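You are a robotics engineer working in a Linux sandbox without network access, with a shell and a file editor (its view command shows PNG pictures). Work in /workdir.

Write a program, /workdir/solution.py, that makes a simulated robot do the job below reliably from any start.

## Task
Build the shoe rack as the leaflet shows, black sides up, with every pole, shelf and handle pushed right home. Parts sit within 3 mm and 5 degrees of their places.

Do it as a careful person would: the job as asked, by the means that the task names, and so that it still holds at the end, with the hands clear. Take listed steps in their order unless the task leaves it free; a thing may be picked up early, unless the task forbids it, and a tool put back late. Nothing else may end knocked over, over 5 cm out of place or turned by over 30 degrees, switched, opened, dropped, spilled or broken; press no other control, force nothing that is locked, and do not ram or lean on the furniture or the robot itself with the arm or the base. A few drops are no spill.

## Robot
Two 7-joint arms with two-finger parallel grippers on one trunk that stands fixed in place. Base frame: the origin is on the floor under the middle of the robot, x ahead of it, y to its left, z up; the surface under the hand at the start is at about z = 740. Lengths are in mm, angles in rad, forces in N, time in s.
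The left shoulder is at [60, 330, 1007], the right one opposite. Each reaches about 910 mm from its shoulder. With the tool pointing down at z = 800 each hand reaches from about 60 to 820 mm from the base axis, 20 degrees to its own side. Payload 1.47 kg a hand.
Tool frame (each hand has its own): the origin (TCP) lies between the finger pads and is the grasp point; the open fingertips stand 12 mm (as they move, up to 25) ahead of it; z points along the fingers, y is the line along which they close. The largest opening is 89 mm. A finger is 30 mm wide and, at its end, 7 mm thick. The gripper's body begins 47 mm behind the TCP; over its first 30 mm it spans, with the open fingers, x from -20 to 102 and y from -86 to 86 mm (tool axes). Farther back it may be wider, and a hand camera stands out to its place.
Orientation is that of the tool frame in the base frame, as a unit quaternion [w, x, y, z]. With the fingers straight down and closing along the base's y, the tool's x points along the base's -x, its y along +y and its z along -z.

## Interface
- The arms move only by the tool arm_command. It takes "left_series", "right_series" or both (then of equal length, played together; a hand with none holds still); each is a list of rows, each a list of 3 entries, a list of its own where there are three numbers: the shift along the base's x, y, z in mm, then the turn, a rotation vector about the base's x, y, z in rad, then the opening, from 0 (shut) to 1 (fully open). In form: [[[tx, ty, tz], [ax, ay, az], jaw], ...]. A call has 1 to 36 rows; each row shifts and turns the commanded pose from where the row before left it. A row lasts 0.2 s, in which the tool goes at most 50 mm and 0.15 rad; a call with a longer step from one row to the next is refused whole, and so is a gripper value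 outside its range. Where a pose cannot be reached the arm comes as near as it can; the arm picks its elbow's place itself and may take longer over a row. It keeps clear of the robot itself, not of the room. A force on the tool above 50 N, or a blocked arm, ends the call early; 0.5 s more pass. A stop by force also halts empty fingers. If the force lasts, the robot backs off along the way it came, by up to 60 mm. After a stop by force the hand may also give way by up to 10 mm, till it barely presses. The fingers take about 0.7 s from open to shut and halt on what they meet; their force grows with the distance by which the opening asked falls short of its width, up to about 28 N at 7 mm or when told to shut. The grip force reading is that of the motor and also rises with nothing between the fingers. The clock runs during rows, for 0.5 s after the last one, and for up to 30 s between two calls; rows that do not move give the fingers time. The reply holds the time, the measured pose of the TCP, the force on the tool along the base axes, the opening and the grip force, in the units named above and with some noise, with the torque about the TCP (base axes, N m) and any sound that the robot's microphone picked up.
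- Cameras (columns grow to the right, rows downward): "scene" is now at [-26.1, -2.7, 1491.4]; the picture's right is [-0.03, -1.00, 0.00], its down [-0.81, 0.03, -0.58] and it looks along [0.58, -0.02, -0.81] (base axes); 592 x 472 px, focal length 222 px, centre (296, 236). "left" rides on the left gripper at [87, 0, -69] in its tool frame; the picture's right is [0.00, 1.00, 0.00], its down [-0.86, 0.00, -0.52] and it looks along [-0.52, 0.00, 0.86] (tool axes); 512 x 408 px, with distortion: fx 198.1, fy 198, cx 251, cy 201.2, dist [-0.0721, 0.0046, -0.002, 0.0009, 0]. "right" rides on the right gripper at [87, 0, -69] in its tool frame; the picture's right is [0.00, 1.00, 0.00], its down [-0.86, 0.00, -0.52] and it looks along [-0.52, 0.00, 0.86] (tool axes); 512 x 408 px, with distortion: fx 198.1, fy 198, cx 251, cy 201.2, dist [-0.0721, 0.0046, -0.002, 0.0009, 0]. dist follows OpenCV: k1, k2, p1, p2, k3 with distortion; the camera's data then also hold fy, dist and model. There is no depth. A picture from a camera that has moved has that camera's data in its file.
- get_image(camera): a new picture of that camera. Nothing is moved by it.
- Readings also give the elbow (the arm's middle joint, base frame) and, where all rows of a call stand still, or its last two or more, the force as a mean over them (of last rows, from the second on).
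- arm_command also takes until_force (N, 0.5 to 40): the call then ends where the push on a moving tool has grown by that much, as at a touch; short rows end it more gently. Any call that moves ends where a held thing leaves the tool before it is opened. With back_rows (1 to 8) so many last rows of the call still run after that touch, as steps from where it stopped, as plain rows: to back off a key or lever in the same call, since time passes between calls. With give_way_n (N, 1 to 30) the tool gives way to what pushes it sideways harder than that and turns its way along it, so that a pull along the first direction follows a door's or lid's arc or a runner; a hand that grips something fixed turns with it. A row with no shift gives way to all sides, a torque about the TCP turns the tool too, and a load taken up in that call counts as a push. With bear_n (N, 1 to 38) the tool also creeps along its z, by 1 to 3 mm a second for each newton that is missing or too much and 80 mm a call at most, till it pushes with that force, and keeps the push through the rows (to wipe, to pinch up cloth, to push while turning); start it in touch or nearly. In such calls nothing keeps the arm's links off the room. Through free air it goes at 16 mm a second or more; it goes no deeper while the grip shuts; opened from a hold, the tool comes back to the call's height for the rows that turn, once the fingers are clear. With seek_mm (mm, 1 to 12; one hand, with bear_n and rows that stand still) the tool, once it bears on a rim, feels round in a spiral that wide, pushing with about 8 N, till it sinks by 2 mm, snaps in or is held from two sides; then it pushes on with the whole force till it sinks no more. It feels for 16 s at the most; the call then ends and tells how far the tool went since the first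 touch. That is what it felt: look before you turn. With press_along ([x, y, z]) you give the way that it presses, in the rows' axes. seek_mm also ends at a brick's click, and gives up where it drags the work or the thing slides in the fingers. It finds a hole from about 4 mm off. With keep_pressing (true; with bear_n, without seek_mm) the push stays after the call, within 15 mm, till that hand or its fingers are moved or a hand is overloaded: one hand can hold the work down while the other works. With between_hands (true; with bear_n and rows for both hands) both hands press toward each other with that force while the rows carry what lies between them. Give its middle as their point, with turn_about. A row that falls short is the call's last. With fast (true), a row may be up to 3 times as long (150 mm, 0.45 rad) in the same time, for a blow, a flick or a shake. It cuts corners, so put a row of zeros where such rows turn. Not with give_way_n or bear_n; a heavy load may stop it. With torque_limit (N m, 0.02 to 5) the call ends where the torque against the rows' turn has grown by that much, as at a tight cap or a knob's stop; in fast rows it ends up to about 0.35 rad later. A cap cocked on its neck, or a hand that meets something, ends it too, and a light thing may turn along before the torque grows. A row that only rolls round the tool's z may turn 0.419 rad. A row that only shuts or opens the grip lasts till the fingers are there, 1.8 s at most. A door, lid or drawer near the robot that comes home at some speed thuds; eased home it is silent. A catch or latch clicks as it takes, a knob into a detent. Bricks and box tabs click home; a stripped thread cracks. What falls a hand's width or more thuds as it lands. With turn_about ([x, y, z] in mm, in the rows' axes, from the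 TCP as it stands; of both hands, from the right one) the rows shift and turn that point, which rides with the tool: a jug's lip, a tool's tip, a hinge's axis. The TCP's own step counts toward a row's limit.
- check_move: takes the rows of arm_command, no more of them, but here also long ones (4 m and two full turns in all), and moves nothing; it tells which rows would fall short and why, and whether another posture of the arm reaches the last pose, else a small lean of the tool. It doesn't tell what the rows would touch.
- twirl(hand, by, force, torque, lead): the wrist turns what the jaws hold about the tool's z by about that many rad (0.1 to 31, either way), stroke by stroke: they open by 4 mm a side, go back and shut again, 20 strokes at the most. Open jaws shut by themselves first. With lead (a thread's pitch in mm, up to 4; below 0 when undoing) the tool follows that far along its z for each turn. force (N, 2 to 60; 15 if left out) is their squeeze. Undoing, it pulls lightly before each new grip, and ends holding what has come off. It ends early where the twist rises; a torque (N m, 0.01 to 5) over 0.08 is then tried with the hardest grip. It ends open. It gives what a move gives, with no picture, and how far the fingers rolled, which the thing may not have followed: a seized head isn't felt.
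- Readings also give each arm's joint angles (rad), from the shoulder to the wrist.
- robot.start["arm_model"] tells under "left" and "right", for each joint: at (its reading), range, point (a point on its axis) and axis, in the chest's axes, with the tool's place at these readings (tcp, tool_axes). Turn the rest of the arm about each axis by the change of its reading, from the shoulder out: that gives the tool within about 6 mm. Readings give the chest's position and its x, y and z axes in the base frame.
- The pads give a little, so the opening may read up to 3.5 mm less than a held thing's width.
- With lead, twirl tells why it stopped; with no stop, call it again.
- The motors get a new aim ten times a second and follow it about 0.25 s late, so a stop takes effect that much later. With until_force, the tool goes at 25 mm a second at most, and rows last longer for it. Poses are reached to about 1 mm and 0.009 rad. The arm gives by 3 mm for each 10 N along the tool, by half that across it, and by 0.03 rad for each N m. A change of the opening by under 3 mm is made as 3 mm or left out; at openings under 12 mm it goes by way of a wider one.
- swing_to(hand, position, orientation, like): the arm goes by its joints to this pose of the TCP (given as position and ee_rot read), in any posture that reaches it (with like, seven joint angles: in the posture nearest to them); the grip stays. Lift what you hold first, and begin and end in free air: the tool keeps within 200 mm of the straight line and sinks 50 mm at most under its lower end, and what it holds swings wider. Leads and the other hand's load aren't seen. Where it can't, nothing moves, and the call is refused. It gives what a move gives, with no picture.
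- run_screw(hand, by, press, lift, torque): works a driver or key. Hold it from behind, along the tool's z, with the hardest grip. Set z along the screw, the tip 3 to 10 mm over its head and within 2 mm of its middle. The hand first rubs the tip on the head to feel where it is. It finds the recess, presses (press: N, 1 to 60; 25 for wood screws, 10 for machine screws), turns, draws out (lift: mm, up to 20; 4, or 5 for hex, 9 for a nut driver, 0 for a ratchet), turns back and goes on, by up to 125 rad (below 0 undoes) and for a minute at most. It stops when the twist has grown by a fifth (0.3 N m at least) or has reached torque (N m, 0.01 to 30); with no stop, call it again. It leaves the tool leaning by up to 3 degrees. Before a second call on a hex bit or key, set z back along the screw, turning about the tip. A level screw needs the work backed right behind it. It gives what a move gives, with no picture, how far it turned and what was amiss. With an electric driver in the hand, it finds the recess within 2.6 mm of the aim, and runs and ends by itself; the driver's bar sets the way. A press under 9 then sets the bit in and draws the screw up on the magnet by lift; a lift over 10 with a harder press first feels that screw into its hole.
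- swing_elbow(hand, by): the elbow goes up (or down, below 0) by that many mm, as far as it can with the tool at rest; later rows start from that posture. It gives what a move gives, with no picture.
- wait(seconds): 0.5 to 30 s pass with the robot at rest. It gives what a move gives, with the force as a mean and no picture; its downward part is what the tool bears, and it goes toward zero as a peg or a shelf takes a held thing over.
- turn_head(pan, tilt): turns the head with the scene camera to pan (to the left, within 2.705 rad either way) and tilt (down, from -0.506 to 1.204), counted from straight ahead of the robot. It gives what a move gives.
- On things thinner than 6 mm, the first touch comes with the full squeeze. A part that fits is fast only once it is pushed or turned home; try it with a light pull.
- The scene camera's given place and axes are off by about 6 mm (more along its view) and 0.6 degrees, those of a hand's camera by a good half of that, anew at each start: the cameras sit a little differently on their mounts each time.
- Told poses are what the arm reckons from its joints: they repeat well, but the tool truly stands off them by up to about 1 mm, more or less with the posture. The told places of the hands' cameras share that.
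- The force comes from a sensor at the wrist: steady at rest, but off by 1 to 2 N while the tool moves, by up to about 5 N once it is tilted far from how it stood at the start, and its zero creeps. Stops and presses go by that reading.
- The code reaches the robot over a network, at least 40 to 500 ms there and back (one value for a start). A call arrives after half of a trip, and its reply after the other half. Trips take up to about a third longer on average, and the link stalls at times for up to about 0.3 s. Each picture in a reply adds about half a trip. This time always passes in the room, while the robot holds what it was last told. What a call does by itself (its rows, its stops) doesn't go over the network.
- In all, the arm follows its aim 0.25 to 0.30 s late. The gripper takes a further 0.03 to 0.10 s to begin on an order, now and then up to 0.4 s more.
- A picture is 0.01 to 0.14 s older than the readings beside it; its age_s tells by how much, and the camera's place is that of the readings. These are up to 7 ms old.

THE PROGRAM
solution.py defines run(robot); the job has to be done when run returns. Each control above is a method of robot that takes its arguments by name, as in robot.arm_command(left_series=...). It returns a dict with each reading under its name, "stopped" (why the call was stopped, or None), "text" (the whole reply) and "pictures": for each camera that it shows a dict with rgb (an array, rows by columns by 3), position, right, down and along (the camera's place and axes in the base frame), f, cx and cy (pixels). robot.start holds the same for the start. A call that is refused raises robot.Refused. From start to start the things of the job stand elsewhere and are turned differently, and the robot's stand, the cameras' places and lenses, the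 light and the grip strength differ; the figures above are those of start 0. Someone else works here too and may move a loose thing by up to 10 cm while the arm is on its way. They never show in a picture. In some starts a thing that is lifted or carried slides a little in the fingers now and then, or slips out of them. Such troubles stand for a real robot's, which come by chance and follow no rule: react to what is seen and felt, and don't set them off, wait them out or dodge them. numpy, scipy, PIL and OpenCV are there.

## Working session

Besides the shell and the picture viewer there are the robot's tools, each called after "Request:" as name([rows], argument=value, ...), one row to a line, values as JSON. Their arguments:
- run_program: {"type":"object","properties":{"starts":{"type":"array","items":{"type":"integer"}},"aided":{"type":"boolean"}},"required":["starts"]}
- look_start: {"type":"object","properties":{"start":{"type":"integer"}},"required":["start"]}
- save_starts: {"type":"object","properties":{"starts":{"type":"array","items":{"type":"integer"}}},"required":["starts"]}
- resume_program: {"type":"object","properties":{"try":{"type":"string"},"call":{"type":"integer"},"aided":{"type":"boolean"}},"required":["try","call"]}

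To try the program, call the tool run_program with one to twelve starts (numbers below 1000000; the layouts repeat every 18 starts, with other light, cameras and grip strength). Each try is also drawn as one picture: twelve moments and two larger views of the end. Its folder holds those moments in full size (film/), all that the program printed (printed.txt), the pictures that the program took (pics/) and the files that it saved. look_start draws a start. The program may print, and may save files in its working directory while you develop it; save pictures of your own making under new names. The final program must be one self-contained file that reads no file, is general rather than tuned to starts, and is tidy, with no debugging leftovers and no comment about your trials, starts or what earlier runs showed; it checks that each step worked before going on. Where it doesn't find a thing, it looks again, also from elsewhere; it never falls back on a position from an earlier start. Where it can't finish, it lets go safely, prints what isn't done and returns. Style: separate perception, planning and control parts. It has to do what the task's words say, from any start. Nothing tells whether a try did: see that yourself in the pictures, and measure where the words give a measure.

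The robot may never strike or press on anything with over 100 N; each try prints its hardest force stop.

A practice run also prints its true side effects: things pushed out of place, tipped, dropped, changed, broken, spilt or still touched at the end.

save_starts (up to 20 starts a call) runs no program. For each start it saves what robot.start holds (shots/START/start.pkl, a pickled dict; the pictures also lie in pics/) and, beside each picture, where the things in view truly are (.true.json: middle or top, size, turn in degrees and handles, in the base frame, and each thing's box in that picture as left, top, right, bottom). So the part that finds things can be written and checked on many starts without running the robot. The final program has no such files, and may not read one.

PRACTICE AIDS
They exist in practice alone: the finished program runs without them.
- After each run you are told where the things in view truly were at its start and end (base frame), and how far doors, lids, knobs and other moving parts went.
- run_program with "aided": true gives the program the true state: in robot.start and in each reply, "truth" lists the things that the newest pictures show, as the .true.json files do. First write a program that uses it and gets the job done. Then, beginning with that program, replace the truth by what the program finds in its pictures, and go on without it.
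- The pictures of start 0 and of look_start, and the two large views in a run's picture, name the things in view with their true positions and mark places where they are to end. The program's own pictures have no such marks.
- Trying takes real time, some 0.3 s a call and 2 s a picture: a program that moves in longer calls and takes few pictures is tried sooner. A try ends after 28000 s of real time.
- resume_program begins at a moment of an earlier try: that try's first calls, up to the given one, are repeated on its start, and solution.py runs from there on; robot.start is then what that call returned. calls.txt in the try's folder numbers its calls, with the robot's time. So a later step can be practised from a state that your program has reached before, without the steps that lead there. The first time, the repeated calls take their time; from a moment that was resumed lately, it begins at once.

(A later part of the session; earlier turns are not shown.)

```bash
cd /workdir && ls && ls runs && wc -l src/* tools/* && cat runs/013_start0/log.txt | cut -c1-260
```

```text
pics
runs
shots
solution.py
src
start0
tmp
tools
002_start1
003_start0
004_start0
005_start0
006_start0
007_start0
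008_start0
009_start0
010_start0
011_start0
012_start0
013_start0
  131 src/a_head.py
  324 src/b_see.py
  195 src/c_plan.py
  124 src/d_move.py
   97 src/dev.py
  182 src/e_job.py
    5 src/f_run.py
   40 tools/cam.py
   61 tools/explib.py
   12 tools/kin.py
   10 tools/layouts.py
   13 tools/mk.py
   29 tools/t.py
   15 tools/up.py
 1238 total
[0|0] ===== 0 finding the parts
[1|4] swing_to  -> None left at <299.9 400.1 1180.3 y16.10 z(0.002 0.000 -1.000)> F[-0.4  0.2  0.1] T[-0.04, -0.04, 0.0] o88.9 j3 0.00 j7 -0.00 sw0
[2|7] swing_to  -> None right at <300.2 -399.9 1180.1 y-16.21 z(-0.000 -0.000 -1.000)> F[-0.2 -0.1  0. ] T[0.03, -0.02, 0.01] o88.9 j3 -0.01 j7 0.01 sw0
[3|7] view 3 scene
[3|7]    truth 
[3|7] find_on_table  -> (<470.4 -31.9 740.0 y-0.60 z(0.000 0.000 1.000)>, 0.983) 
[3|7] find_on_table  -> (<691.5 -66.0 740.0 y4.10 z(0.000 0.000 1.000)>, 0.700) 
[3|7] find_on_table  -> (<533.6 287.7 740.0 y1.69 z(0.000 0.000 1.000)>, 0.504) 
[3|7] find_on_table  -> (<481.9 467.2 740.0 y-89.31 z(0.000 0.000 1.000)>, 0.878) 
[3|7] find_on_table  -> (<479.2 -320.5 740.0 y-0.06 z(0.000 0.000 1.000)>, 0.398) 
[3|7] find_on_table  -> (<467.0 -498.1 740.0 y88.69 z(0.000 0.000 1.000)>, 0.719) 
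[3|7] ===== 1 checking the left camera
[3|7] route [(300, -472, 1180)] gap 299 stretch 466
[4|10] travel  -> None right at <299.8 -472.0 1180.6 y-30.60 z(0.001 0.004 -1.000)> F[-0.1  0.1  0.1] T[0.0, -0.01, 0.0] o88.9 j3 -0.10 j7 0.07 sw7
[5|12] grip  -> 0.000 left at <300.1 399.9 1180.3 y16.10 z(-0.004 0.001 -1.000)> F[-0.5  0.5  0.1] T[-0.06, -0.07, 0.0] o0.0 j3 0.00 j7 -0.00 sw0
[5|12] route [(433, 68, 1021)] gap 190 stretch 454
[6|15] travel  -> None left at <433.4 68.8 1021.6 y-34.73 z(0.281 -0.195 -0.939)> F[-0.1  0.4  0.5] T[-0.04, 0.02, -0.02] o0.0 j3 0.47 j7 -0.18 sw-11
[7|15] view 7 left
[7|15]    truth 
[7|15] find_on_table  -> (<459.0 -44.4 740.0 y-0.23 z(0.000 0.000 1.000)>, 0.879) 
[7|15] find_sockets  -> {(-1, -1):[ 354.2 -251.5  786. ], (1, 1):[562.7 160.1 786. ], (1, -1):[ 561.5 -251.8  786. ]} 
[7|15] find_shelf  -> (<459.7 -45.3 740.0 y-0.23 z(0.000 0.000 1.000)>, {(-1, -1):[ 354.2 -251.5  786. ], (1, 1):[562.7 160.1 786. ], (1, -1):[ 561.5 -251.8  786. ]}) 
[7|15] route [(460, 156, 968)] gap 109 stretch 412
[8|19] travel  -> None left at <459.1 157.0 968.3 y56.77 z(0.046 0.075 -0.996)> F[-0.1  0.2  0.2] T[-0.03, -0.02, 0.01] o0.0 j3 0.72 j7 1.39 sw-7
[9|19] view 9 left
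[9|19]    truth 
[9|19] find_on_table  -> (<469.3 -45.7 740.0 y-0.15 z(0.000 0.000 1.000)>, 0.543) 
[9|19] find_sockets  -> {(-1, 1):[366.3 166.1 786. ], (1, 1):[571.2 164.8 786. ]} 
[9|19] find_shelf  -> (<467.6 -37.5 740.0 y-0.35 z(0.000 0.000 1.000)>, {(-1, 1):[366.3 166.1 786. ], (1, 1):[571.2 164.8 786. ]}) 
[9|19] route [(469, 107, 968)] gap 109 stretch 438
[11|26] travel  -> None left at <469.4 106.9 967.1 y-108.41 z(-0.029 -0.083 -0.996)> F[-0.4  0.2  0.1] T[-0.02, -0.05, 0.0] o0.0 j3 0.47 j7 -1.48 sw-1
[12|26] view 12 left
[12|26]    truth 
[12|26] find_on_table  -> (<454.8 -22.3 740.0 y-0.12 z(0.000 0.000 1.000)>, 0.593) 
[12|26] find_sockets  -> {(-1, 1):[352.7 167.9 786. ], (1, 1):[558.2 165.9 786. ]} 
[12|26] find_shelf  -> (<453.5 -36.1 740.0 y-0.55 z(0.000 0.000 1.000)>, {(-1, 1):[352.7 167.9 786. ], (1, 1):[558.2 165.9 786. ]}) 
[12|26] route [(403, 214, 943)] gap 59 stretch 438
[13|28] travel  -> None left at <403.0 212.8 942.0 y-55.58 z(0.321 -0.476 -0.819)> F[0.  0.4 0.1] T[-0.03, 0.0, -0.02] o0.0 j3 0.23 j7 -1.49 sw-9
[14|28] view 14 left
[14|28]    truth 
[14|28] find_on_table  -> (<457.6 -30.2 740.0 y-0.50 z(0.000 0.000 1.000)>, 0.708) 
[14|28] find_sockets  -> {(-1, 1):[355.6 162.4 786. ], (1, 1):[561.7 160.8 786. ]} 
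[14|28] find_shelf  -> (<456.7 -41.4 740.0 y-0.47 z(0.000 0.000 1.000)>, {(-1, 1):[355.6 162.4 786. ], (1, 1):[561.7 160.8 786. ]}) 
[14|28] route [(465, 160, 949)] gap 59 stretch 409
[15|31] travel  -> None left at <465.4 158.4 949.3 y-12.52 z(-0.000 -0.000 -1.000)> F[-0.3  0.4  0.7] T[-0.07, -0.06, 0.0] o0.0 j3 0.97 j7 0.08 sw-7
[16|31] view 16 left
[16|31]    truth 
[16|31] find_on_table  -> (<461.9 -30.9 740.0 y-0.15 z(0.000 0.000 1.000)>, 0.723) 
[16|31] find_sockets  -> {(1, 1):[565.7 160.  786. ]} 
[16|31] find_shelf  -> None 
[16|31] solve_mount  -> ([-3.2  1.2  4.  -0.  -0.  -0. ], <461.3 -36.5 740.0 y-0.26 z(0.000 0.000 1.000)>, 0.107) 
[16|31] ===== 2 checking the right camera
[16|31] route [(300, 403, 1180)] gap 96 stretch 455
[17|34] travel  -> None left at <300.1 401.9 1179.9 y17.25 z(-0.004 -0.003 -1.000)> F[0.3 0.4 0.3] T[-0.06, 0.04, 0.0] o0.0 j3 0.22 j7 -0.20 sw-21
[18|36] grip  -> 0.000 right at <299.7 -472.1 1180.2 y-30.49 z(0.001 0.002 -1.000)> F[0.2 0.  0.3] T[-0.01, 0.03, -0.01] o0.0 j3 -0.10 j7 0.07 sw7
[18|36] route [(420, -132, 1021)] gap 175 stretch 466
[19|39] travel  -> None right at <420.1 -131.8 1020.7 y28.55 z(0.298 0.165 -0.940)> F[-0.1 -0.1  0.2] T[0.01, -0.02, 0.0] o0.0 j3 0.34 j7 -0.19 sw-12
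[20|39] view 20 right
[20|39]    truth 
[20|39] find_on_table  -> (<460.1 -35.3 740.0 y-0.52 z(0.000 0.000 1.000)>, 0.923) 
[20|39] find_sockets  -> {(-1, 1):[361. 167. 786.], (-1, -1):[ 357.6 -236.6  786. ], (1, 1):[563.3 164.1 786. ], (1, -1):[ 559.5 -238.   786. ]} 
[20|39] find_shelf  -> (<460.3 -35.3 740.0 y-0.52 z(0.000 0.000 1.000)>, {(-1, 1):[361. 167. 786.], (-1, -1):[ 357.6 -236.6  786. ], (1, 1):[563.3 164.1 786. ], (1, -1):[ 559.5 -238.   786. ]}) 
[20|39] route [(458, -237, 968)] gap 81 stretch 389
[21|42] travel  -> None right at <458.0 -237.0 968.3 y-67.07 z(0.037 -0.077 -0.996)> F[ 0.2 -0.2  0.3] T[0.03, 0.03, -0.02] o0.0 j3 0.66 j7 1.33 sw-11
[22|42] view 22 right
[22|42]    truth 
[22|42] find_on_table  -> (<460.7 -48.2 740.0 y-0.51 z(0.000 0.000 1.000)>, 0.582) 
[22|42] find_sockets  -> {(-1, -1):[ 358.7 -238.2  786. ], (1, 1):[564.4 166.2 786. ], (1, -1):[ 560.3 -239.7  786. ]} 
[22|42] find_shelf  -> (<461.0 -35.9 740.0 y-0.45 z(0.000 0.000 1.000)>, {(-1, -1):[ 358.7 -238.2  786. ], (1, 1):[564.4 166.2 786. ], (1, -1):[ 560.3 -239.7  786. ]}) 
[22|42] route [(460, -181, 968)] gap 81 stretch 404
[23|48] travel  -> None right at <459.7 -182.3 968.1 y100.63 z(-0.018 0.085 -0.996)> F[ 0.  -0.2 -0.1] T[0.03, 0.0, -0.01] o0.0 j3 0.28 j7 -1.53 sw-3
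[24|48] view 24 right
[24|48]    truth 
[24|48] find_on_table  -> (<460.3 -51.5 740.0 y-0.48 z(0.000 0.000 1.000)>, 0.599) 
[24|48] find_sockets  -> {(-1, -1):[ 357.5 -238.3  786. ], (1, -1):[ 559.5 -239.5  786. ]} 
[24|48] find_shelf  -> (<459.8 -35.9 740.0 y-0.35 z(0.000 0.000 1.000)>, {(-1, -1):[ 357.5 -238.3  786. ], (1, -1):[ 559.5 -239.5  786. ]}) 
[24|48] route [(396, -276, 943)] gap 45 stretch 404
[25|50] travel  -> None right at <395.3 -278.2 942.5 y46.77 z(0.390 0.420 -0.819)> F[-0.3 -0.1  0.3] T[-0.02, -0.01, -0.02] o0.0 j3 0.04 j7 -1.41 sw-2
[26|50] view 26 right
[26|50]    truth 
[26|50] find_on_table  -> (<460.9 -42.3 740.0 y-0.34 z(0.000 0.000 1.000)>, 0.829) 
[26|50] find_sockets  -> {(-1, 1):[360.5 164.6 786. ], (-1, -1):[ 358.3 -237.9  786. ], (1, -1):[ 560.1 -239.   786. ]} 
[26|50] find_shelf  -> (<460.4 -35.6 740.0 y-0.30 z(0.000 0.000 1.000)>, {(-1, 1):[360.5 164.6 786. ], (-1, -1):[ 358.3 -237.9  786. ], (1, -1):[ 560.1 -239.   786. ]}) 
[26|50] route [(466, -238, 949)] gap 45 stretch 389
[27|53] travel  -> None right at <465.6 -239.3 949.3 y2.75 z(0.000 -0.000 -1.000)> F[ 0.1 -0.1  0. ] T[0.02, 0.01, 0.0] o0.0 j3 0.70 j7 0.04 sw-9
[28|53] view 28 right
[28|53]    truth 
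[28|53] find_on_table  -> (<458.9 -49.8 740.0 y-0.43 z(0.000 0.000 1.000)>, 0.728) 
[28|53] find_sockets  -> {(-1, 1):[360.8 165.6 786. ], (1, -1):[ 560.  -240.3  786. ]} 
[28|53] find_shelf  -> (<460.0 -36.6 740.0 y-0.42 z(0.000 0.000 1.000)>, {(-1, 1):[360.8 165.6 786. ], (1, -1):[ 560.  -240.3  786. ]}) 
[28|53] solve_mount  -> ([-0.4  1.2 -1.9  0.   0.   0. ], <460.7 -36.1 740.0 y-0.44 z(0.000 0.000 1.000)>, 0.324) 
[28|53] ===== 3 front left pole on shelf 1
[28|53] route [(300, -476, 1180)] gap 67 stretch 467
[29|56] travel  -> None right at <298.7 -477.2 1180.1 y-31.43 z(0.002 0.001 -1.000)> F[ 0.2 -0.1  0.3] T[0.01, 0.03, -0.01] o0.0 j3 0.14 j7 -0.11 sw-10
[30|58] grip  -> 30.000 left at <299.8 402.0 1179.5 y17.25 z(-0.006 -0.003 -1.000)> F[-0.2  0.2  0.4] T[-0.03, -0.03, 0.01] o30.0 j3 0.22 j7 -0.20 sw-20
[30|58] best_stance  -> (-1.056, 0.349) 
[30|58] route [(690, -41, 954)] gap 26 stretch 607
[31|62] travel  -> None left at <690.5 -42.2 954.4 y-60.29 z(0.167 -0.297 -0.940)> F[-0.2  0.   0.5] T[0.02, -0.01, 0.01] o30.0 j3 0.74 j7 -0.37 sw32
[32|64]   >> left hand out of reach, approached as far as the arm can: row 1
[32|64] raise_elbow  -> None left at <690.8 -41.3 954.5 y-60.29 z(0.167 -0.297 -0.940)> F[-0.3  0.2  0.7] T[0.0, -0.02, 0.01] o30.0 j3 0.45 j7 -0.49 sw19
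[33|64] view 33 left
[33|64]    truth 
[33|64] find_on_table  -> (<683.1 -70.6 740.0 y4.48 z(0.000 0.000 1.000)>, 0.496) 
[36|70] align  -> None left at <681.6 -45.4 879.3 y-60.29 z(0.166 -0.295 -0.941)> F[0.  0.4 0.6] T[-0.03, 0.02, -0.01] o30.0 j3 0.44 j7 -0.48 sw18
[37|71] grip  -> 10.100 left at <681.9 -46.1 879.8 y-60.29 z(0.167 -0.297 -0.940)> F[-0.2  0.2  0.8] T[-0.05, -0.05, 0.0] o10.1 j3 0.44 j7 -0.48 sw18
[39|73] view 39 left
[39|73]    truth po[680, -45, 859]|-86.0,1
[39|73] find_on_table  -> (<682.8 -70.7 740.0 y4.74 z(0.000 0.000 1.000)>, 0.494) 
[40|74] best_stance  -> (-0.495, 0.348) 
[40|74] route [(681, -44, 985), (322, 189, 985), (322, 189, 945)] gap 23 stretch 609
[42|79] travel  -> None left at <321.5 189.0 944.9 y-27.82 z(0.304 -0.167 -0.938)> F[-0.2  0.3  0.9] T[-0.02, 0.03, -0.02] o10.1 j3 0.35 j7 -0.31 sw-23
[43|79] view 43 left
[43|79]    truth po[320, 189, 890]|-53.0,1
[43|79] find_sockets  -> {(-1, 1):[360.4 167.  786. ], (1, 1):[563.4 166.2 786. ]} 
[44|81] travel  -> None left at <360.5 166.9 924.2 y-27.96 z(0.306 -0.165 -0.938)> F[-0.5  0.4  0.2] T[-0.06, -0.05, -0.01] o10.1 j3 0.41 j7 -0.31 sw-18
[48|84] align  -> None left at <360.7 168.6 923.7 y-27.84 z(0.306 -0.165 -0.938)> F[-0.4  0.1  0.5] T[-0.01, -0.04, 0.0] o10.1 j3 0.41 j7 -0.31 sw-17
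[49|84] view 49 left
[49|84]    truth po[359, 169, 869]|-53.0,1
[50|87] touch  -> True left at <360.4 168.1 912.6 y-27.84 z(0.306 -0.165 -0.938)> F[-0.3 -0.2  1.4] T[0.04, 0.02, 0.01] o10.1 j3 0.41 j7 -0.32 sw-17
[63|98] press  -> (770.702, 19.700) left at <361.0 168.6 904.4 y-28.36 z(0.297 -0.169 -0.940)> F[-0.3  0.3 -0.4] T[0.06, 0.03, 0.01] o10.1 j3 0.41 j7 -0.34 sw-15
[64|100] grip  -> 25.700 left at <361.1 168.3 904.7 y-28.36 z(0.297 -0.169 -0.940)> F[-0.3  0.2  0.5] T[-0.03, -0.02, 0.0] o25.7 j3 0.41 j7 -0.33 sw-15
[66|103] grip  -> 0.000 left at <361.2 168.0 971.4 y-28.36 z(0.297 -0.169 -0.940)> F[-0.4  0.1  0.5] T[-0.01, -0.03, 0.01] o0.0 j3 0.35 j7 -0.30 sw-19
[66|103] best_stance  -> (-0.497, 0.087) 
[66|103] route [(358, 168, 973)] gap 122 stretch 318
[67|104] travel  -> None left at <358.3 169.0 973.8 y-28.37 z(0.073 -0.045 -0.996)> F[-0.3  0.2  0.4] T[-0.02, -0.04, 0.0] o0.0 j3 0.40 j7 -0.22 sw-16
[71|107] align  -> None left at <357.6 167.6 972.5 y-28.37 z(0.073 -0.045 -0.996)> F[-0.1  0.1  0.4] T[-0.02, -0.02, 0.0] o0.0 j3 0.40 j7 -0.22 sw-16
[72|110] touch  -> True left at <358.5 167.9 952.8 y-28.37 z(0.073 -0.045 -0.996)> F[0.  0.5 0.8] T[-0.08, -0.01, -0.01] o0.0 j3 0.41 j7 -0.22 sw-15
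[80|118] press  -> (927.182, 32.800) left at <358.1 168.2 951.6 y-28.74 z(0.070 -0.041 -0.997)> F[-0.5 -0.2  1.3] T[0.0, -0.07, 0.0] o0.0 j3 0.41 j7 -0.22 sw-15
[81|119] travel  -> None left at <358.0 168.7 973.2 y-28.75 z(0.078 -0.041 -0.996)> F[0.  0.5 0. ] T[-0.06, 0.01, -0.01] o0.0 j3 0.39 j7 -0.22 sw-16
[81|119] press_home  -> (-0.299, 32.800) 
[81|119] ===== 4 rear left pole on shelf 1
[82|121] grip  -> 30.000 left at <358.0 168.6 973.6 y-28.75 z(0.078 -0.041 -0.996)> F[0.1 0.  0.3] T[0.0, 0.02, 0.0] o30.0 j3 0.39 j7 -0.22 sw-16
[82|121] best_stance  -> (-1.010, 0.262) 
[82|121] route [(358, 168, 1013), (677, 4, 1013), (677, 4, 954)] gap 25 stretch 613
[83|125] travel  -> None left at <676.8 4.3 954.3 y-58.34 z(0.141 -0.219 -0.965)> F[0.1 0.1 0.6] T[0.01, 0.02, 0.0] o30.0 j3 0.43 j7 -0.48 sw16
[84|125] view 84 left
[84|125]    truth po[359, 168, 849]|-53.0,0
[84|125] find_on_table  -> (<686.2 -107.5 740.0 y4.67 z(0.000 0.000 1.000)>, 0.541) 
[84|125] best_stance  -> (-1.053, 0.349) 
[84|125] route [(680, -33, 954)] gap 26 stretch 595
[85|126] travel  -> None left at <680.1 -32.7 954.0 y-60.90 z(0.169 -0.300 -0.939)> F[-0.4  0.   0.6] T[0.03, -0.04, 0.01] o30.0 j3 0.46 j7 -0.51 sw18
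[86|126] view 86 left
[86|126]    truth po[359, 168, 849]|-53.0,0
[86|126] find_on_table  -> (<683.8 -71.1 740.0 y4.51 z(0.000 0.000 1.000)>, 0.531) 
[86|126] best_stance  -> (-1.009, 0.262) 
[86|126] route [(678, 4, 954)] gap 26 stretch 595
[87|127] travel  -> None left at <677.3 3.7 953.6 y-58.04 z(0.135 -0.218 -0.967)> F[-0.1 -0.6  0.7] T[0.1, 0.0, 0.01] o30.0 j3 0.42 j7 -0.47 sw16
[88|127] view 88 left
[88|127]    truth po[359, 168, 849]|-53.0,0
[88|127] find_on_table  -> (<685.8 -111.4 740.0 y4.62 z(0.000 0.000 1.000)>, 0.534) 
[88|127] best_stance  -> (-1.058, 0.349) 
[88|127] route [(680, -37, 954)] gap 26 stretch 597
[89|129] travel  -> None left at <679.5 -36.4 953.9 y-60.89 z(0.169 -0.291 -0.942)> F[-0.2 -0.2  0.9] T[0.07, -0.02, 0.02] o30.0 j3 0.45 j7 -0.50 sw17
[90|129] view 90 left
[90|129]    truth po[359, 168, 849]|-53.0,0
[90|129] find_on_table  -> (<683.4 -70.2 740.0 y4.70 z(0.000 0.000 1.000)>, 0.517) 
[90|129] EXC StepFailed('no pole could be taken from the block')
```

```bash
cd /workdir && cat src/a_head.py src/b_see.py
```

```text
"""Builds a three-tier shoe rack with two arms.

The file has four parts: perception (finding parts in pictures), planning (choosing hand poses that
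can be reached and keep clear), control (moving, gripping and pressing) and the job itself.
Lengths are in mm, angles in rad and forces in N. A pose is a 4 x 4 matrix.
"""
import itertools

import cv2
import numpy as np
from scipy.optimize import least_squares
from scipy.spatial.transform import Rotation

HANDS = ("left", "right")
SIDE = {"left": 1, "right": -1}
OTHER = {"left": "right", "right": "left"}
AHEAD, LEFT, UP = np.eye(3)
DEG = np.pi / 180

# Sizes of the parts.
TABLE_Z = 740.0
HALF_SPAN = 101.5        # from the middle of a rack's end to a socket; panels and handles match it
HALF_LENGTH = 203.0      # from the middle of a shelf to an end bar
SHELF_HEIGHT = 46.0
SOCKET_BORE = 5.25
SOCKET_DEPTH = 16.5
END_BAR_TOP = 30.0
POLE_LENGTH = 158.0
POLE_RADIUS = 5.0
PANEL_HEIGHT = 120.0
SLEEVE_BORE = 7.5
SLEEVE_RADIUS = 9.5
BLOCK_SIZE = (50.0, 400.0, 38.0)
BLOCK_FLOOR = 6.0
HOLE_PITCH = 50.0
STAND_SIZE = (250.0, 80.0, 12.0)
PANEL_PITCH = 50.0
TIER = SHELF_HEIGHT + POLE_LENGTH - 2 * SOCKET_DEPTH


class Mishap(Exception):
    """Something went otherwise than planned; the step may still be done by trying again."""


class StepFailed(Exception):
    """A step could not be done, even after trying again."""


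# ======================================================================================
# Geometry
# ======================================================================================

def unit(v):
    v = np.asarray(v, float)
    return v / np.maximum(np.linalg.norm(v, axis=-1, keepdims=True), 1e-9)


def shift(*offset):
    pose = np.eye(4)
    pose[:3, 3] = np.hstack(offset)
    return pose


def turn(rotation_vector, about=(0, 0, 0)):
    pose = np.eye(4)
    pose[:3, :3] = Rotation.from_rotvec(rotation_vector).as_matrix()
    pose[:3, 3] = about - pose[:3, :3] @ about
    return pose


def frame(origin, z, x):
    """The pose at origin with this z axis and its x axis as near to x as can be."""
    z = unit(z)
    y = unit(np.cross(z, x))
    pose = shift(origin)
    pose[:3, :3] = np.column_stack([np.cross(y, z), y, z])
    return pose


def level(origin, yaw):
    return shift(origin) @ turn(yaw * UP)


def nudge(pose, step):
    """The pose after a small shift and turn, both given in its own axes."""
    return pose @ shift(step[:3]) @ turn(step[3:])


def inverse(pose):
    return np.linalg.inv(pose)


def place(pose, points):
    return np.asarray(points, float) @ pose[:3, :3].T + pose[:3, 3]


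def origin_of(pose):
    return pose[:3, 3].copy()


def yaw_of(pose):
    return np.arctan2(pose[1, 0], pose[0, 0])


def moved_to(pose, origin):
    return shift(origin - pose[:3, 3]) @ pose


def difference(start, end):
    """The shift and the turn, in base axes, that lead from one pose to another."""
    return end[:3, 3] - start[:3, 3], Rotation.from_matrix(end[:3, :3] @ start[:3, :3].T).as_rotvec()


def blend(start, end, share):
    offset, rotation = difference(start, end)
    return shift(share * offset) @ turn(share * rotation, start[:3, 3]) @ start


def spaced(a, b, step):
    """Points from a to b, about step apart."""
    count = int(np.linalg.norm(np.subtract(b, a)) / step) + 2
    return np.linspace(a, b, count)


def corner(x_sign, y_sign, z=SHELF_HEIGHT):
    """A socket's place in the frame of a shelf: x across it, y along it, z up from its feet."""
    return np.array([x_sign * HALF_SPAN, y_sign * HALF_LENGTH, z])


CORNERS = list(itertools.product((-1, 1), (1, -1)))


# ======================================================================================
# Perception
# ======================================================================================

LIGHT, WOOD = 0, 1


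class View:
    """A picture with its camera: samples brightness and wood colour at points in space."""

    def __init__(self, picture, pose=None):
        self.pose = self.told_pose(picture) if pose is None else pose
        self.focal = np.array([picture["f"], picture.get("fy", picture["f"])], np.float32)
        self.centre = np.array([picture["cx"], picture["cy"]], np.float32)
        self.distortion = [float(k) for k in picture.get("dist", np.zeros(5))]
        rgb = np.asarray(picture["rgb"], np.float32)
        light = rgb.mean(axis=2)
        bright = np.percentile(light, 85)
        white = np.median(rgb[light > 0.8 * bright], axis=0)
        smooth = cv2.GaussianBlur(rgb / white, (0, 0), 0.7)
        wood = (smooth[..., 0] - smooth[..., 2]) / (smooth[..., 0] + smooth[..., 2] + 0.15)
        self.layers = np.dstack([light / bright, 2 * wood]).astype(np.float32)

    @staticmethod
    def told_pose(picture):
        return frame(picture["position"], picture["along"], picture["right"])

    @property
    def eye(self):
        return origin_of(self.pose)

    def project(self, points):
        """Pixel positions of points; far outside the picture for those behind the camera."""
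        local = (np.asarray(points, np.float32) - self.eye.astype(np.float32)) @ self.pose[:3, :3].astype(np.float32)
        depth = np.maximum(local[..., 2], 1e-2)
        x, y = np.clip(local[..., 0] / depth, -2.4, 2.4), np.clip(local[..., 1] / depth, -2.4, 2.4)
        k1, k2, p1, p2, k3 = self.distortion
        r2 = x * x + y * y
        gain = 1 + r2 * (k1 + r2 * (k2 + r2 * k3)) + 2 * (p1 * y + p2 * x)
        return np.stack([x * gain + p2 * r2, y * gain + p1 * r2], axis=-1) * self.focal + self.centre

    def sample(self, pixels, layer):
        """Values at rows of pixel positions, from the layer named for each row; NaN where unseen."""
        pixels = np.ascontiguousarray(pixels, np.float32)
        values = cv2.remap(self.layers, pixels, None, cv2.INTER_LINEAR, borderValue=(np.nan, np.nan))
        return np.where(np.reshape(layer, (-1, 1)) == WOOD, values[..., WOOD], values[..., LIGHT])

    def hide(self, points):
        """Leaves out the part of the picture that a convex body with these corners covers."""
        hull = cv2.convexHull(np.round(self.project(points)).astype(np.int32))
        cv2.fillConvexPoly(self.layers, hull, (np.nan, np.nan))

    def hide_gripper(self, tool, opening):
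        tip = fingertip_reach(opening)
        for sign in (1, -1):
            for half_width, part in ((15.5, [(0, tip), (8, tip), (0, tip - 45), (8, tip - 45)]),
                                     (9, [(0, tip - 14), (14, tip - 14), (0, tip - 45), (18, tip - 45)]),
                                     (13, [(0, tip - 42), (22, tip - 42), (-5, -50), (48, -50), (48, -43)])):
                points = [(x, sign * max(opening / 2 + y, 0), z) for y, z in part for x in (-half_width, half_width)]
                self.hide(place(tool, points))
        for y in range(-90, 90, 20):
            self.hide(place(tool, list(itertools.product((-22, 22), (y, y + 20), (-46, -70)))))


def fingertip_reach(opening):
    """How far the fingertips stand ahead of the TCP."""
    return 24 - 12 * (opening / 89) ** 2


# An outline is an array with a row for each bit of edge: its place, the direction in which the
# picture gets brighter (or more wood-coloured) across it, and the layer that shows it.

def edges(points, directions, layer=LIGHT):
    points, directions = np.broadcast_arrays(points, unit(directions))
    return np.column_stack([points, directions, np.full(len(points), layer)])


def ring_edges(centre, radius, count=20):
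    """A level circle that is darker inside."""
    angles = np.arange(count) * 2 * np.pi / count
    outward = np.column_stack([np.cos(angles), np.sin(angles), 0 * angles])
    return edges(centre + radius * outward, outward)


def tube_edges(a, b, radius, eye, bright, step=6):
    points = spaced(a, b, step)
    across = unit(np.cross(np.subtract(b, a), points - eye))
    sense = -1 if bright else 1
    return np.vstack([edges(points + s * radius * across, sense * s * across) for s in (1, -1)])


def dome_edges(centre, axis, radius, eye, bright, count=9):
    """The rounded end of a tube that points along axis."""
    across = unit(np.cross(axis, centre - eye))
    forward = unit(np.cross(centre - eye, across))
    angles = np.linspace(0.15, np.pi - 0.15, count)[:, None]
    outward = np.cos(angles) * across + np.sin(angles) * forward
    return edges(centre + radius * outward, -outward if bright else outward)


def board_outline(size, eye, step=16):
    """The silhouette of a wooden box that stands on its frame's origin."""
    rows = []
    for axis, sign in itertools.product((0, 1), (1, -1)):
        outward, along = sign * np.eye(3)[axis], np.eye(3)[1 - axis]
        facing = eye @ outward > size[axis] / 2
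        middle = outward * size[axis] / 2 + (0 if facing else size[2]) * UP
        half = along * (size[1 - axis] / 2 - 5)
        rows.append(edges(spaced(middle - half, middle + half, min(step, size[1 - axis] / 6)), -outward, WOOD))
    return np.vstack(rows)


def block_outline(eye):
    return board_outline(BLOCK_SIZE, eye)


def stand_outline(eye):
    return board_outline(STAND_SIZE, eye)


def cloth_outline(eye):
    rows = []
    for sign in (1, -1):
        rows.append(edges(spaced((-85, sign * 183.5, 29), (85, sign * 183.5, 29), 12), sign * LEFT))
        rod = tube_edges((sign * 91, -172, 23), (sign * 91, 172, 23), 6, eye, bright=False, step=20)
        rows.append(rod[rod[:, 3] * sign > 0])
    return np.vstack(rows)


def search(view, outline, poses, width, contrast=0.12):
    """Scores each pose by how clearly the outline shows there, width mm to either side of its edges."""
    rows = outline(place(inverse(poses[len(poses) // 2]), view.eye))
    scores = []
    for batch in np.array_split(np.asarray(poses, np.float32), len(poses) // 2000 + 1):
        sides = []
        for sense in (1, -1):
            points = np.column_stack([rows[:, :3] + sense * width * rows[:, 3:6], np.ones(len(rows))])
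            placed = (points.astype(np.float32) @ batch[:, :3].reshape(-1, 4).T).reshape(len(rows), -1, 3)
            sides.append(view.sample(view.project(placed), rows[:, 6]))
        scores.append(np.nan_to_num(np.tanh((sides[0] - sides[1]) / contrast)).mean(axis=0))
    return np.concatenate(scores)


def poses_around(pose, reach, step, yaw_reach=0.0, yaw_step=1.0):
    """A grid of poses shifted in a pose's own xy plane and turned about its z."""
    def grid(limit, stride):
        return np.arange(-int(limit / stride), int(limit / stride) + 1) * stride

    xs, ys = (grid(limit, step) for limit in np.broadcast_to(reach, 2))
    offsets = np.array(list(itertools.product(xs, ys, [0]))) @ pose[:3, :3].T
    turned = np.array([pose @ turn(yaw * UP) for yaw in grid(yaw_reach, yaw_step)])
    poses = np.repeat(turned[:, None], len(offsets), axis=1)
    poses[:, :, :3, 3] += offsets
    return poses.reshape(-1, 4, 4)


def best_pose(view, outline, poses, width, contrast=0.12):
    scores = search(view, outline, poses, width, contrast)
    return poses[np.argmax(scores)], float(scores.max())


def measure_edges(view, rows, pose, reach):
    """For each bit of edge: its place, its normal in the picture, the offset (px) and strength found."""
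    points = place(pose, rows[:, :3])
    pixels = view.project(points)
    normals = rows[:, 3:6] @ pose[:3, :3].T
    across = view.project(points + 0.5 * normals) - pixels
    sight = unit(points - view.eye)
    tangents = np.where(np.abs(rows[:, 5:6]) < 1e-9, np.cross(pose[:3, 2], normals), np.cross(sight, normals))
    along = unit(view.project(points + 0.5 * unit(tangents)) - pixels)
    across = unit(across - along * np.sum(across * along, axis=1, keepdims=True))
    offsets = np.arange(-reach - 1.5, reach + 1.51, 0.5)
    spots = pixels[:, None] + offsets[:, None] * across[:, None]
    profile = sum(view.sample(spots + k * along[:, None], rows[:, 6]) for k in (-0.7, 0, 0.7)) / 3
    seen = np.isfinite(profile).all(axis=1)
    profile = np.nan_to_num(profile)
    slope = (profile[:, 4:] + profile[:, 3:-1] - profile[:, 1:-3] - profile[:, :-4]) / 3
    offsets = offsets[2:-2]
    is_peak = (slope[:, 1:-1] >= slope[:, :-2]) & (slope[:, 1:-1] >= slope[:, 2:])
    appeal = is_peak * np.sqrt(np.maximum(slope[:, 1:-1], 0)) * np.exp(-0.5 * (offsets[1:-1] / reach) ** 2)
    peak = np.argmax(appeal, axis=1) + 1
    before, top, after = (slope[np.arange(len(rows)), peak + k] for k in (-1, 0, 1))
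    found = offsets[peak] + 0.25 * np.clip((after - before) / np.maximum(2 * top - before - after, 1e-9), -1, 1)
    strength = np.where(appeal.max(axis=1) > 0, top, 0)
    return points[seen], across[seen], found[seen], strength[seen]


def fit(views, outline, pose, spread, reaches=(4, 3, 2, 1.5, 1.5), faint=0.02):
    """Draws a pose onto the edges in the views.

    spread says how far the pose may be off along and about its own axes. Blur shifts all edges to
    their bright or dark side alike, so that shift is fitted too. Returns the pose and the share of
    the outline that edges back.
    """
    spread, probes = np.asarray(spread, float), np.repeat([0.5, 2e-3], 3)
    start, change, support = pose, np.zeros(7), 0.0
    for reach in reaches:
        slopes, offsets, weights, total = [], [], [], 0
        for view in views:
            rows = outline(place(inverse(pose), view.eye))
            total += len(rows)
            points, across, found, strength = measure_edges(view, rows, pose, reach)
            local = place(inverse(pose), points)
            moves = [view.project(place(nudge(pose, probe), local)) - view.project(points) for probe in np.diag(probes)]
            slopes.append(np.einsum("kni,ni->nk", moves, across) / probes * spread)
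            offsets.append(found)
            weights.append(strength ** 2 / (strength ** 2 + faint ** 2))
        offsets, weights = np.hstack(offsets), np.hstack(weights)
        slopes = np.column_stack([np.vstack(slopes), np.full(len(offsets), 0.4)])
        step, change[6] = np.zeros(7), 0
        for scale in (reach, reach / 2, reach / 2.5, reach / 2.5):
            trust = weights / (1 + ((offsets - slopes @ step) / scale) ** 2) ** 2 / 0.5 ** 2
            step = np.linalg.solve(slopes.T * trust @ slopes + np.eye(7), slopes.T * trust @ offsets - change)
        change += step
        pose = nudge(start, change[:6] * spread)
        support = float(np.sum(weights * (np.abs(offsets - slopes @ step) < 0.8)) / total)
    return pose, support


def find_on_table(view, outline, guess, reach, yaw_reach, step=6.0, contrast=0.12):
    """Searches round a guess for a thing that lies on the table. Returns its pose and a score."""
    pose, score = best_pose(view, outline, poses_around(guess, reach, step, yaw_reach, step / 150), step, contrast)
    pose, _ = best_pose(view, outline, poses_around(pose, step, step / 3, step / 150, step / 450), step / 2, contrast)
    pose, _ = fit([view], outline, pose, (3, 3, 0, 0, 0, 0.02), (3, 2, 2))
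    return pose, score


def find_socket(view, place_guess, reach):
    """The middle of a socket's mouth near a guess and at the guess's height, or None."""
    def mouth(eye):
        return ring_edges(np.zeros(3), SOCKET_BORE)

    pose, score = best_pose(view, mouth, poses_around(shift(place_guess), reach, 1.0), 1.6, 0.15)
    if score < 0.7:
        return None
    pose, support = fit([view], mouth, pose, (2, 2, 0, 0, 0, 0), (2, 1.5, 1.5))
    return origin_of(pose) if support > 0.65 else None


def find_sockets(view, shelf, reach, corners=CORNERS):
    """The sockets of a shelf that the view shows, by corner."""
    found = {signs: find_socket(view, place(shelf, corner(*signs)), reach) for signs in corners}
    return {signs: spot for signs, spot in found.items() if spot is not None}


def match_level(pose, local, seen, weights):
    """Shifts and turns a pose about the vertical so that its local points fall on those seen."""
    placed, seen = place(pose, local), np.asarray(seen)
    middle, seen_middle = (np.average(points, axis=0, weights=weights) for points in (placed, seen))
    a, b = placed - middle, seen - seen_middle
    yaw = np.arctan2(weights @ np.cross(a, b)[:, 2], weights @ np.sum(a[:, :2] * b[:, :2], axis=1) + 1e-9)
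    return shift((seen_middle - middle) * (1, 1, 0)) @ turn(yaw * UP, middle) @ pose


def settle_on_sockets(view, shelf, sockets):
    """The shelf's pose that agrees with the sockets seen; near ones count most."""
    weights = np.array([np.linalg.norm(spot - view.eye) ** -4 for spot in sockets.values()])
    return match_level(shelf, [corner(*signs) for signs in sockets], list(sockets.values()), weights / weights.sum())


def find_shelf(view, guess, reach=120, yaw_reach=15 * DEG):
    """A level shelf, by its cloth and then its sockets. Returns the pose and the sockets, or None."""
    pose, _ = find_on_table(view, cloth_outline, guess, reach, yaw_reach)
    sockets = find_sockets(view, pose, 14)
    while len(sockets) >= 2:
        settled = settle_on_sockets(view, pose, sockets)
        misfit = {signs: np.linalg.norm(place(settled, corner(*signs)) - spot) / np.linalg.norm(spot - view.eye)
                  for signs, spot in sockets.items()}
        worst = max(misfit, key=misfit.get)
        if misfit[worst] < 0.02:
            return settled, sockets
        del sockets[worst]
    return None


def pole_outline(eye):
    """The lower half of a pole whose tip is at its frame's origin, against something dark."""
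    return np.vstack([tube_edges(5 * UP, 70 * UP, POLE_RADIUS, eye, bright=True, step=5),
                      dome_edges(5 * UP, -UP, POLE_RADIUS, eye, bright=True, count=14)])


def find_held_pole(view, guess):
    """The pose of a pole's tip, as it hangs from the fingers over dark cloth, or None."""
    pose, _ = best_pose(view, pole_outline, poses_around(guess, (14, 3), 1.0), 1.5, 0.08)
    pose, support = fit([view], pole_outline, pose, (3, 1, 0, 0.01, 0, 0), (2.5, 2, 1.5))
    return pose if support > 0.6 else None


def solve_mount(sightings, shelf):
    """How a hand camera truly sits, from its sightings of a shelf's sockets from several poses.

    A sighting is the camera's assumed pose, a corner and the direction to it in the camera's axes.
    Returns the step from the assumed pose to the true one, the shelf's pose and the typical misfit.
    """
    def shelf_at(values):
        return nudge(shelf, (values[6], values[7], 0, 0, 0, values[8]))

    def misfits(values):
        gaps = []
        for camera, signs, direction in sightings:
            spot = place(inverse(nudge(camera, values[:6])) @ shelf_at(values), corner(*signs))
            gaps.append((unit(spot) - direction) * 250)
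        return np.concatenate(gaps + [values[:3] / 12, values[3:6] / 0.02])

    result = least_squares(misfits, np.zeros(9), loss="cauchy", f_scale=0.7, x_scale=[1, 1, 1] + [4e-3] * 3 + [1, 1, 4e-3])
    return result.x[:6], shelf_at(result.x), float(np.median(np.linalg.norm(result.fun[:-6].reshape(-1, 3), axis=1)))


class Cameras:
    """Takes pictures. A hand camera's pose is the hand's pose with the camera's mount on it."""

    def __init__(self, robot, tools):
        self.robot = robot
        self.mount = {hand: inverse(tools[hand]) @ View.told_pose(robot.start["pictures"][hand]) for hand in HANDS}

    def overview(self):
        return View(self.robot.get_image(camera="scene")["pictures"]["scene"])

    def from_hand(self, hand, tool, opening):
        view = View(self.robot.get_image(camera=hand)["pictures"][hand], tool @ self.mount[hand])
        view.hide_gripper(tool, opening)
        return view
```

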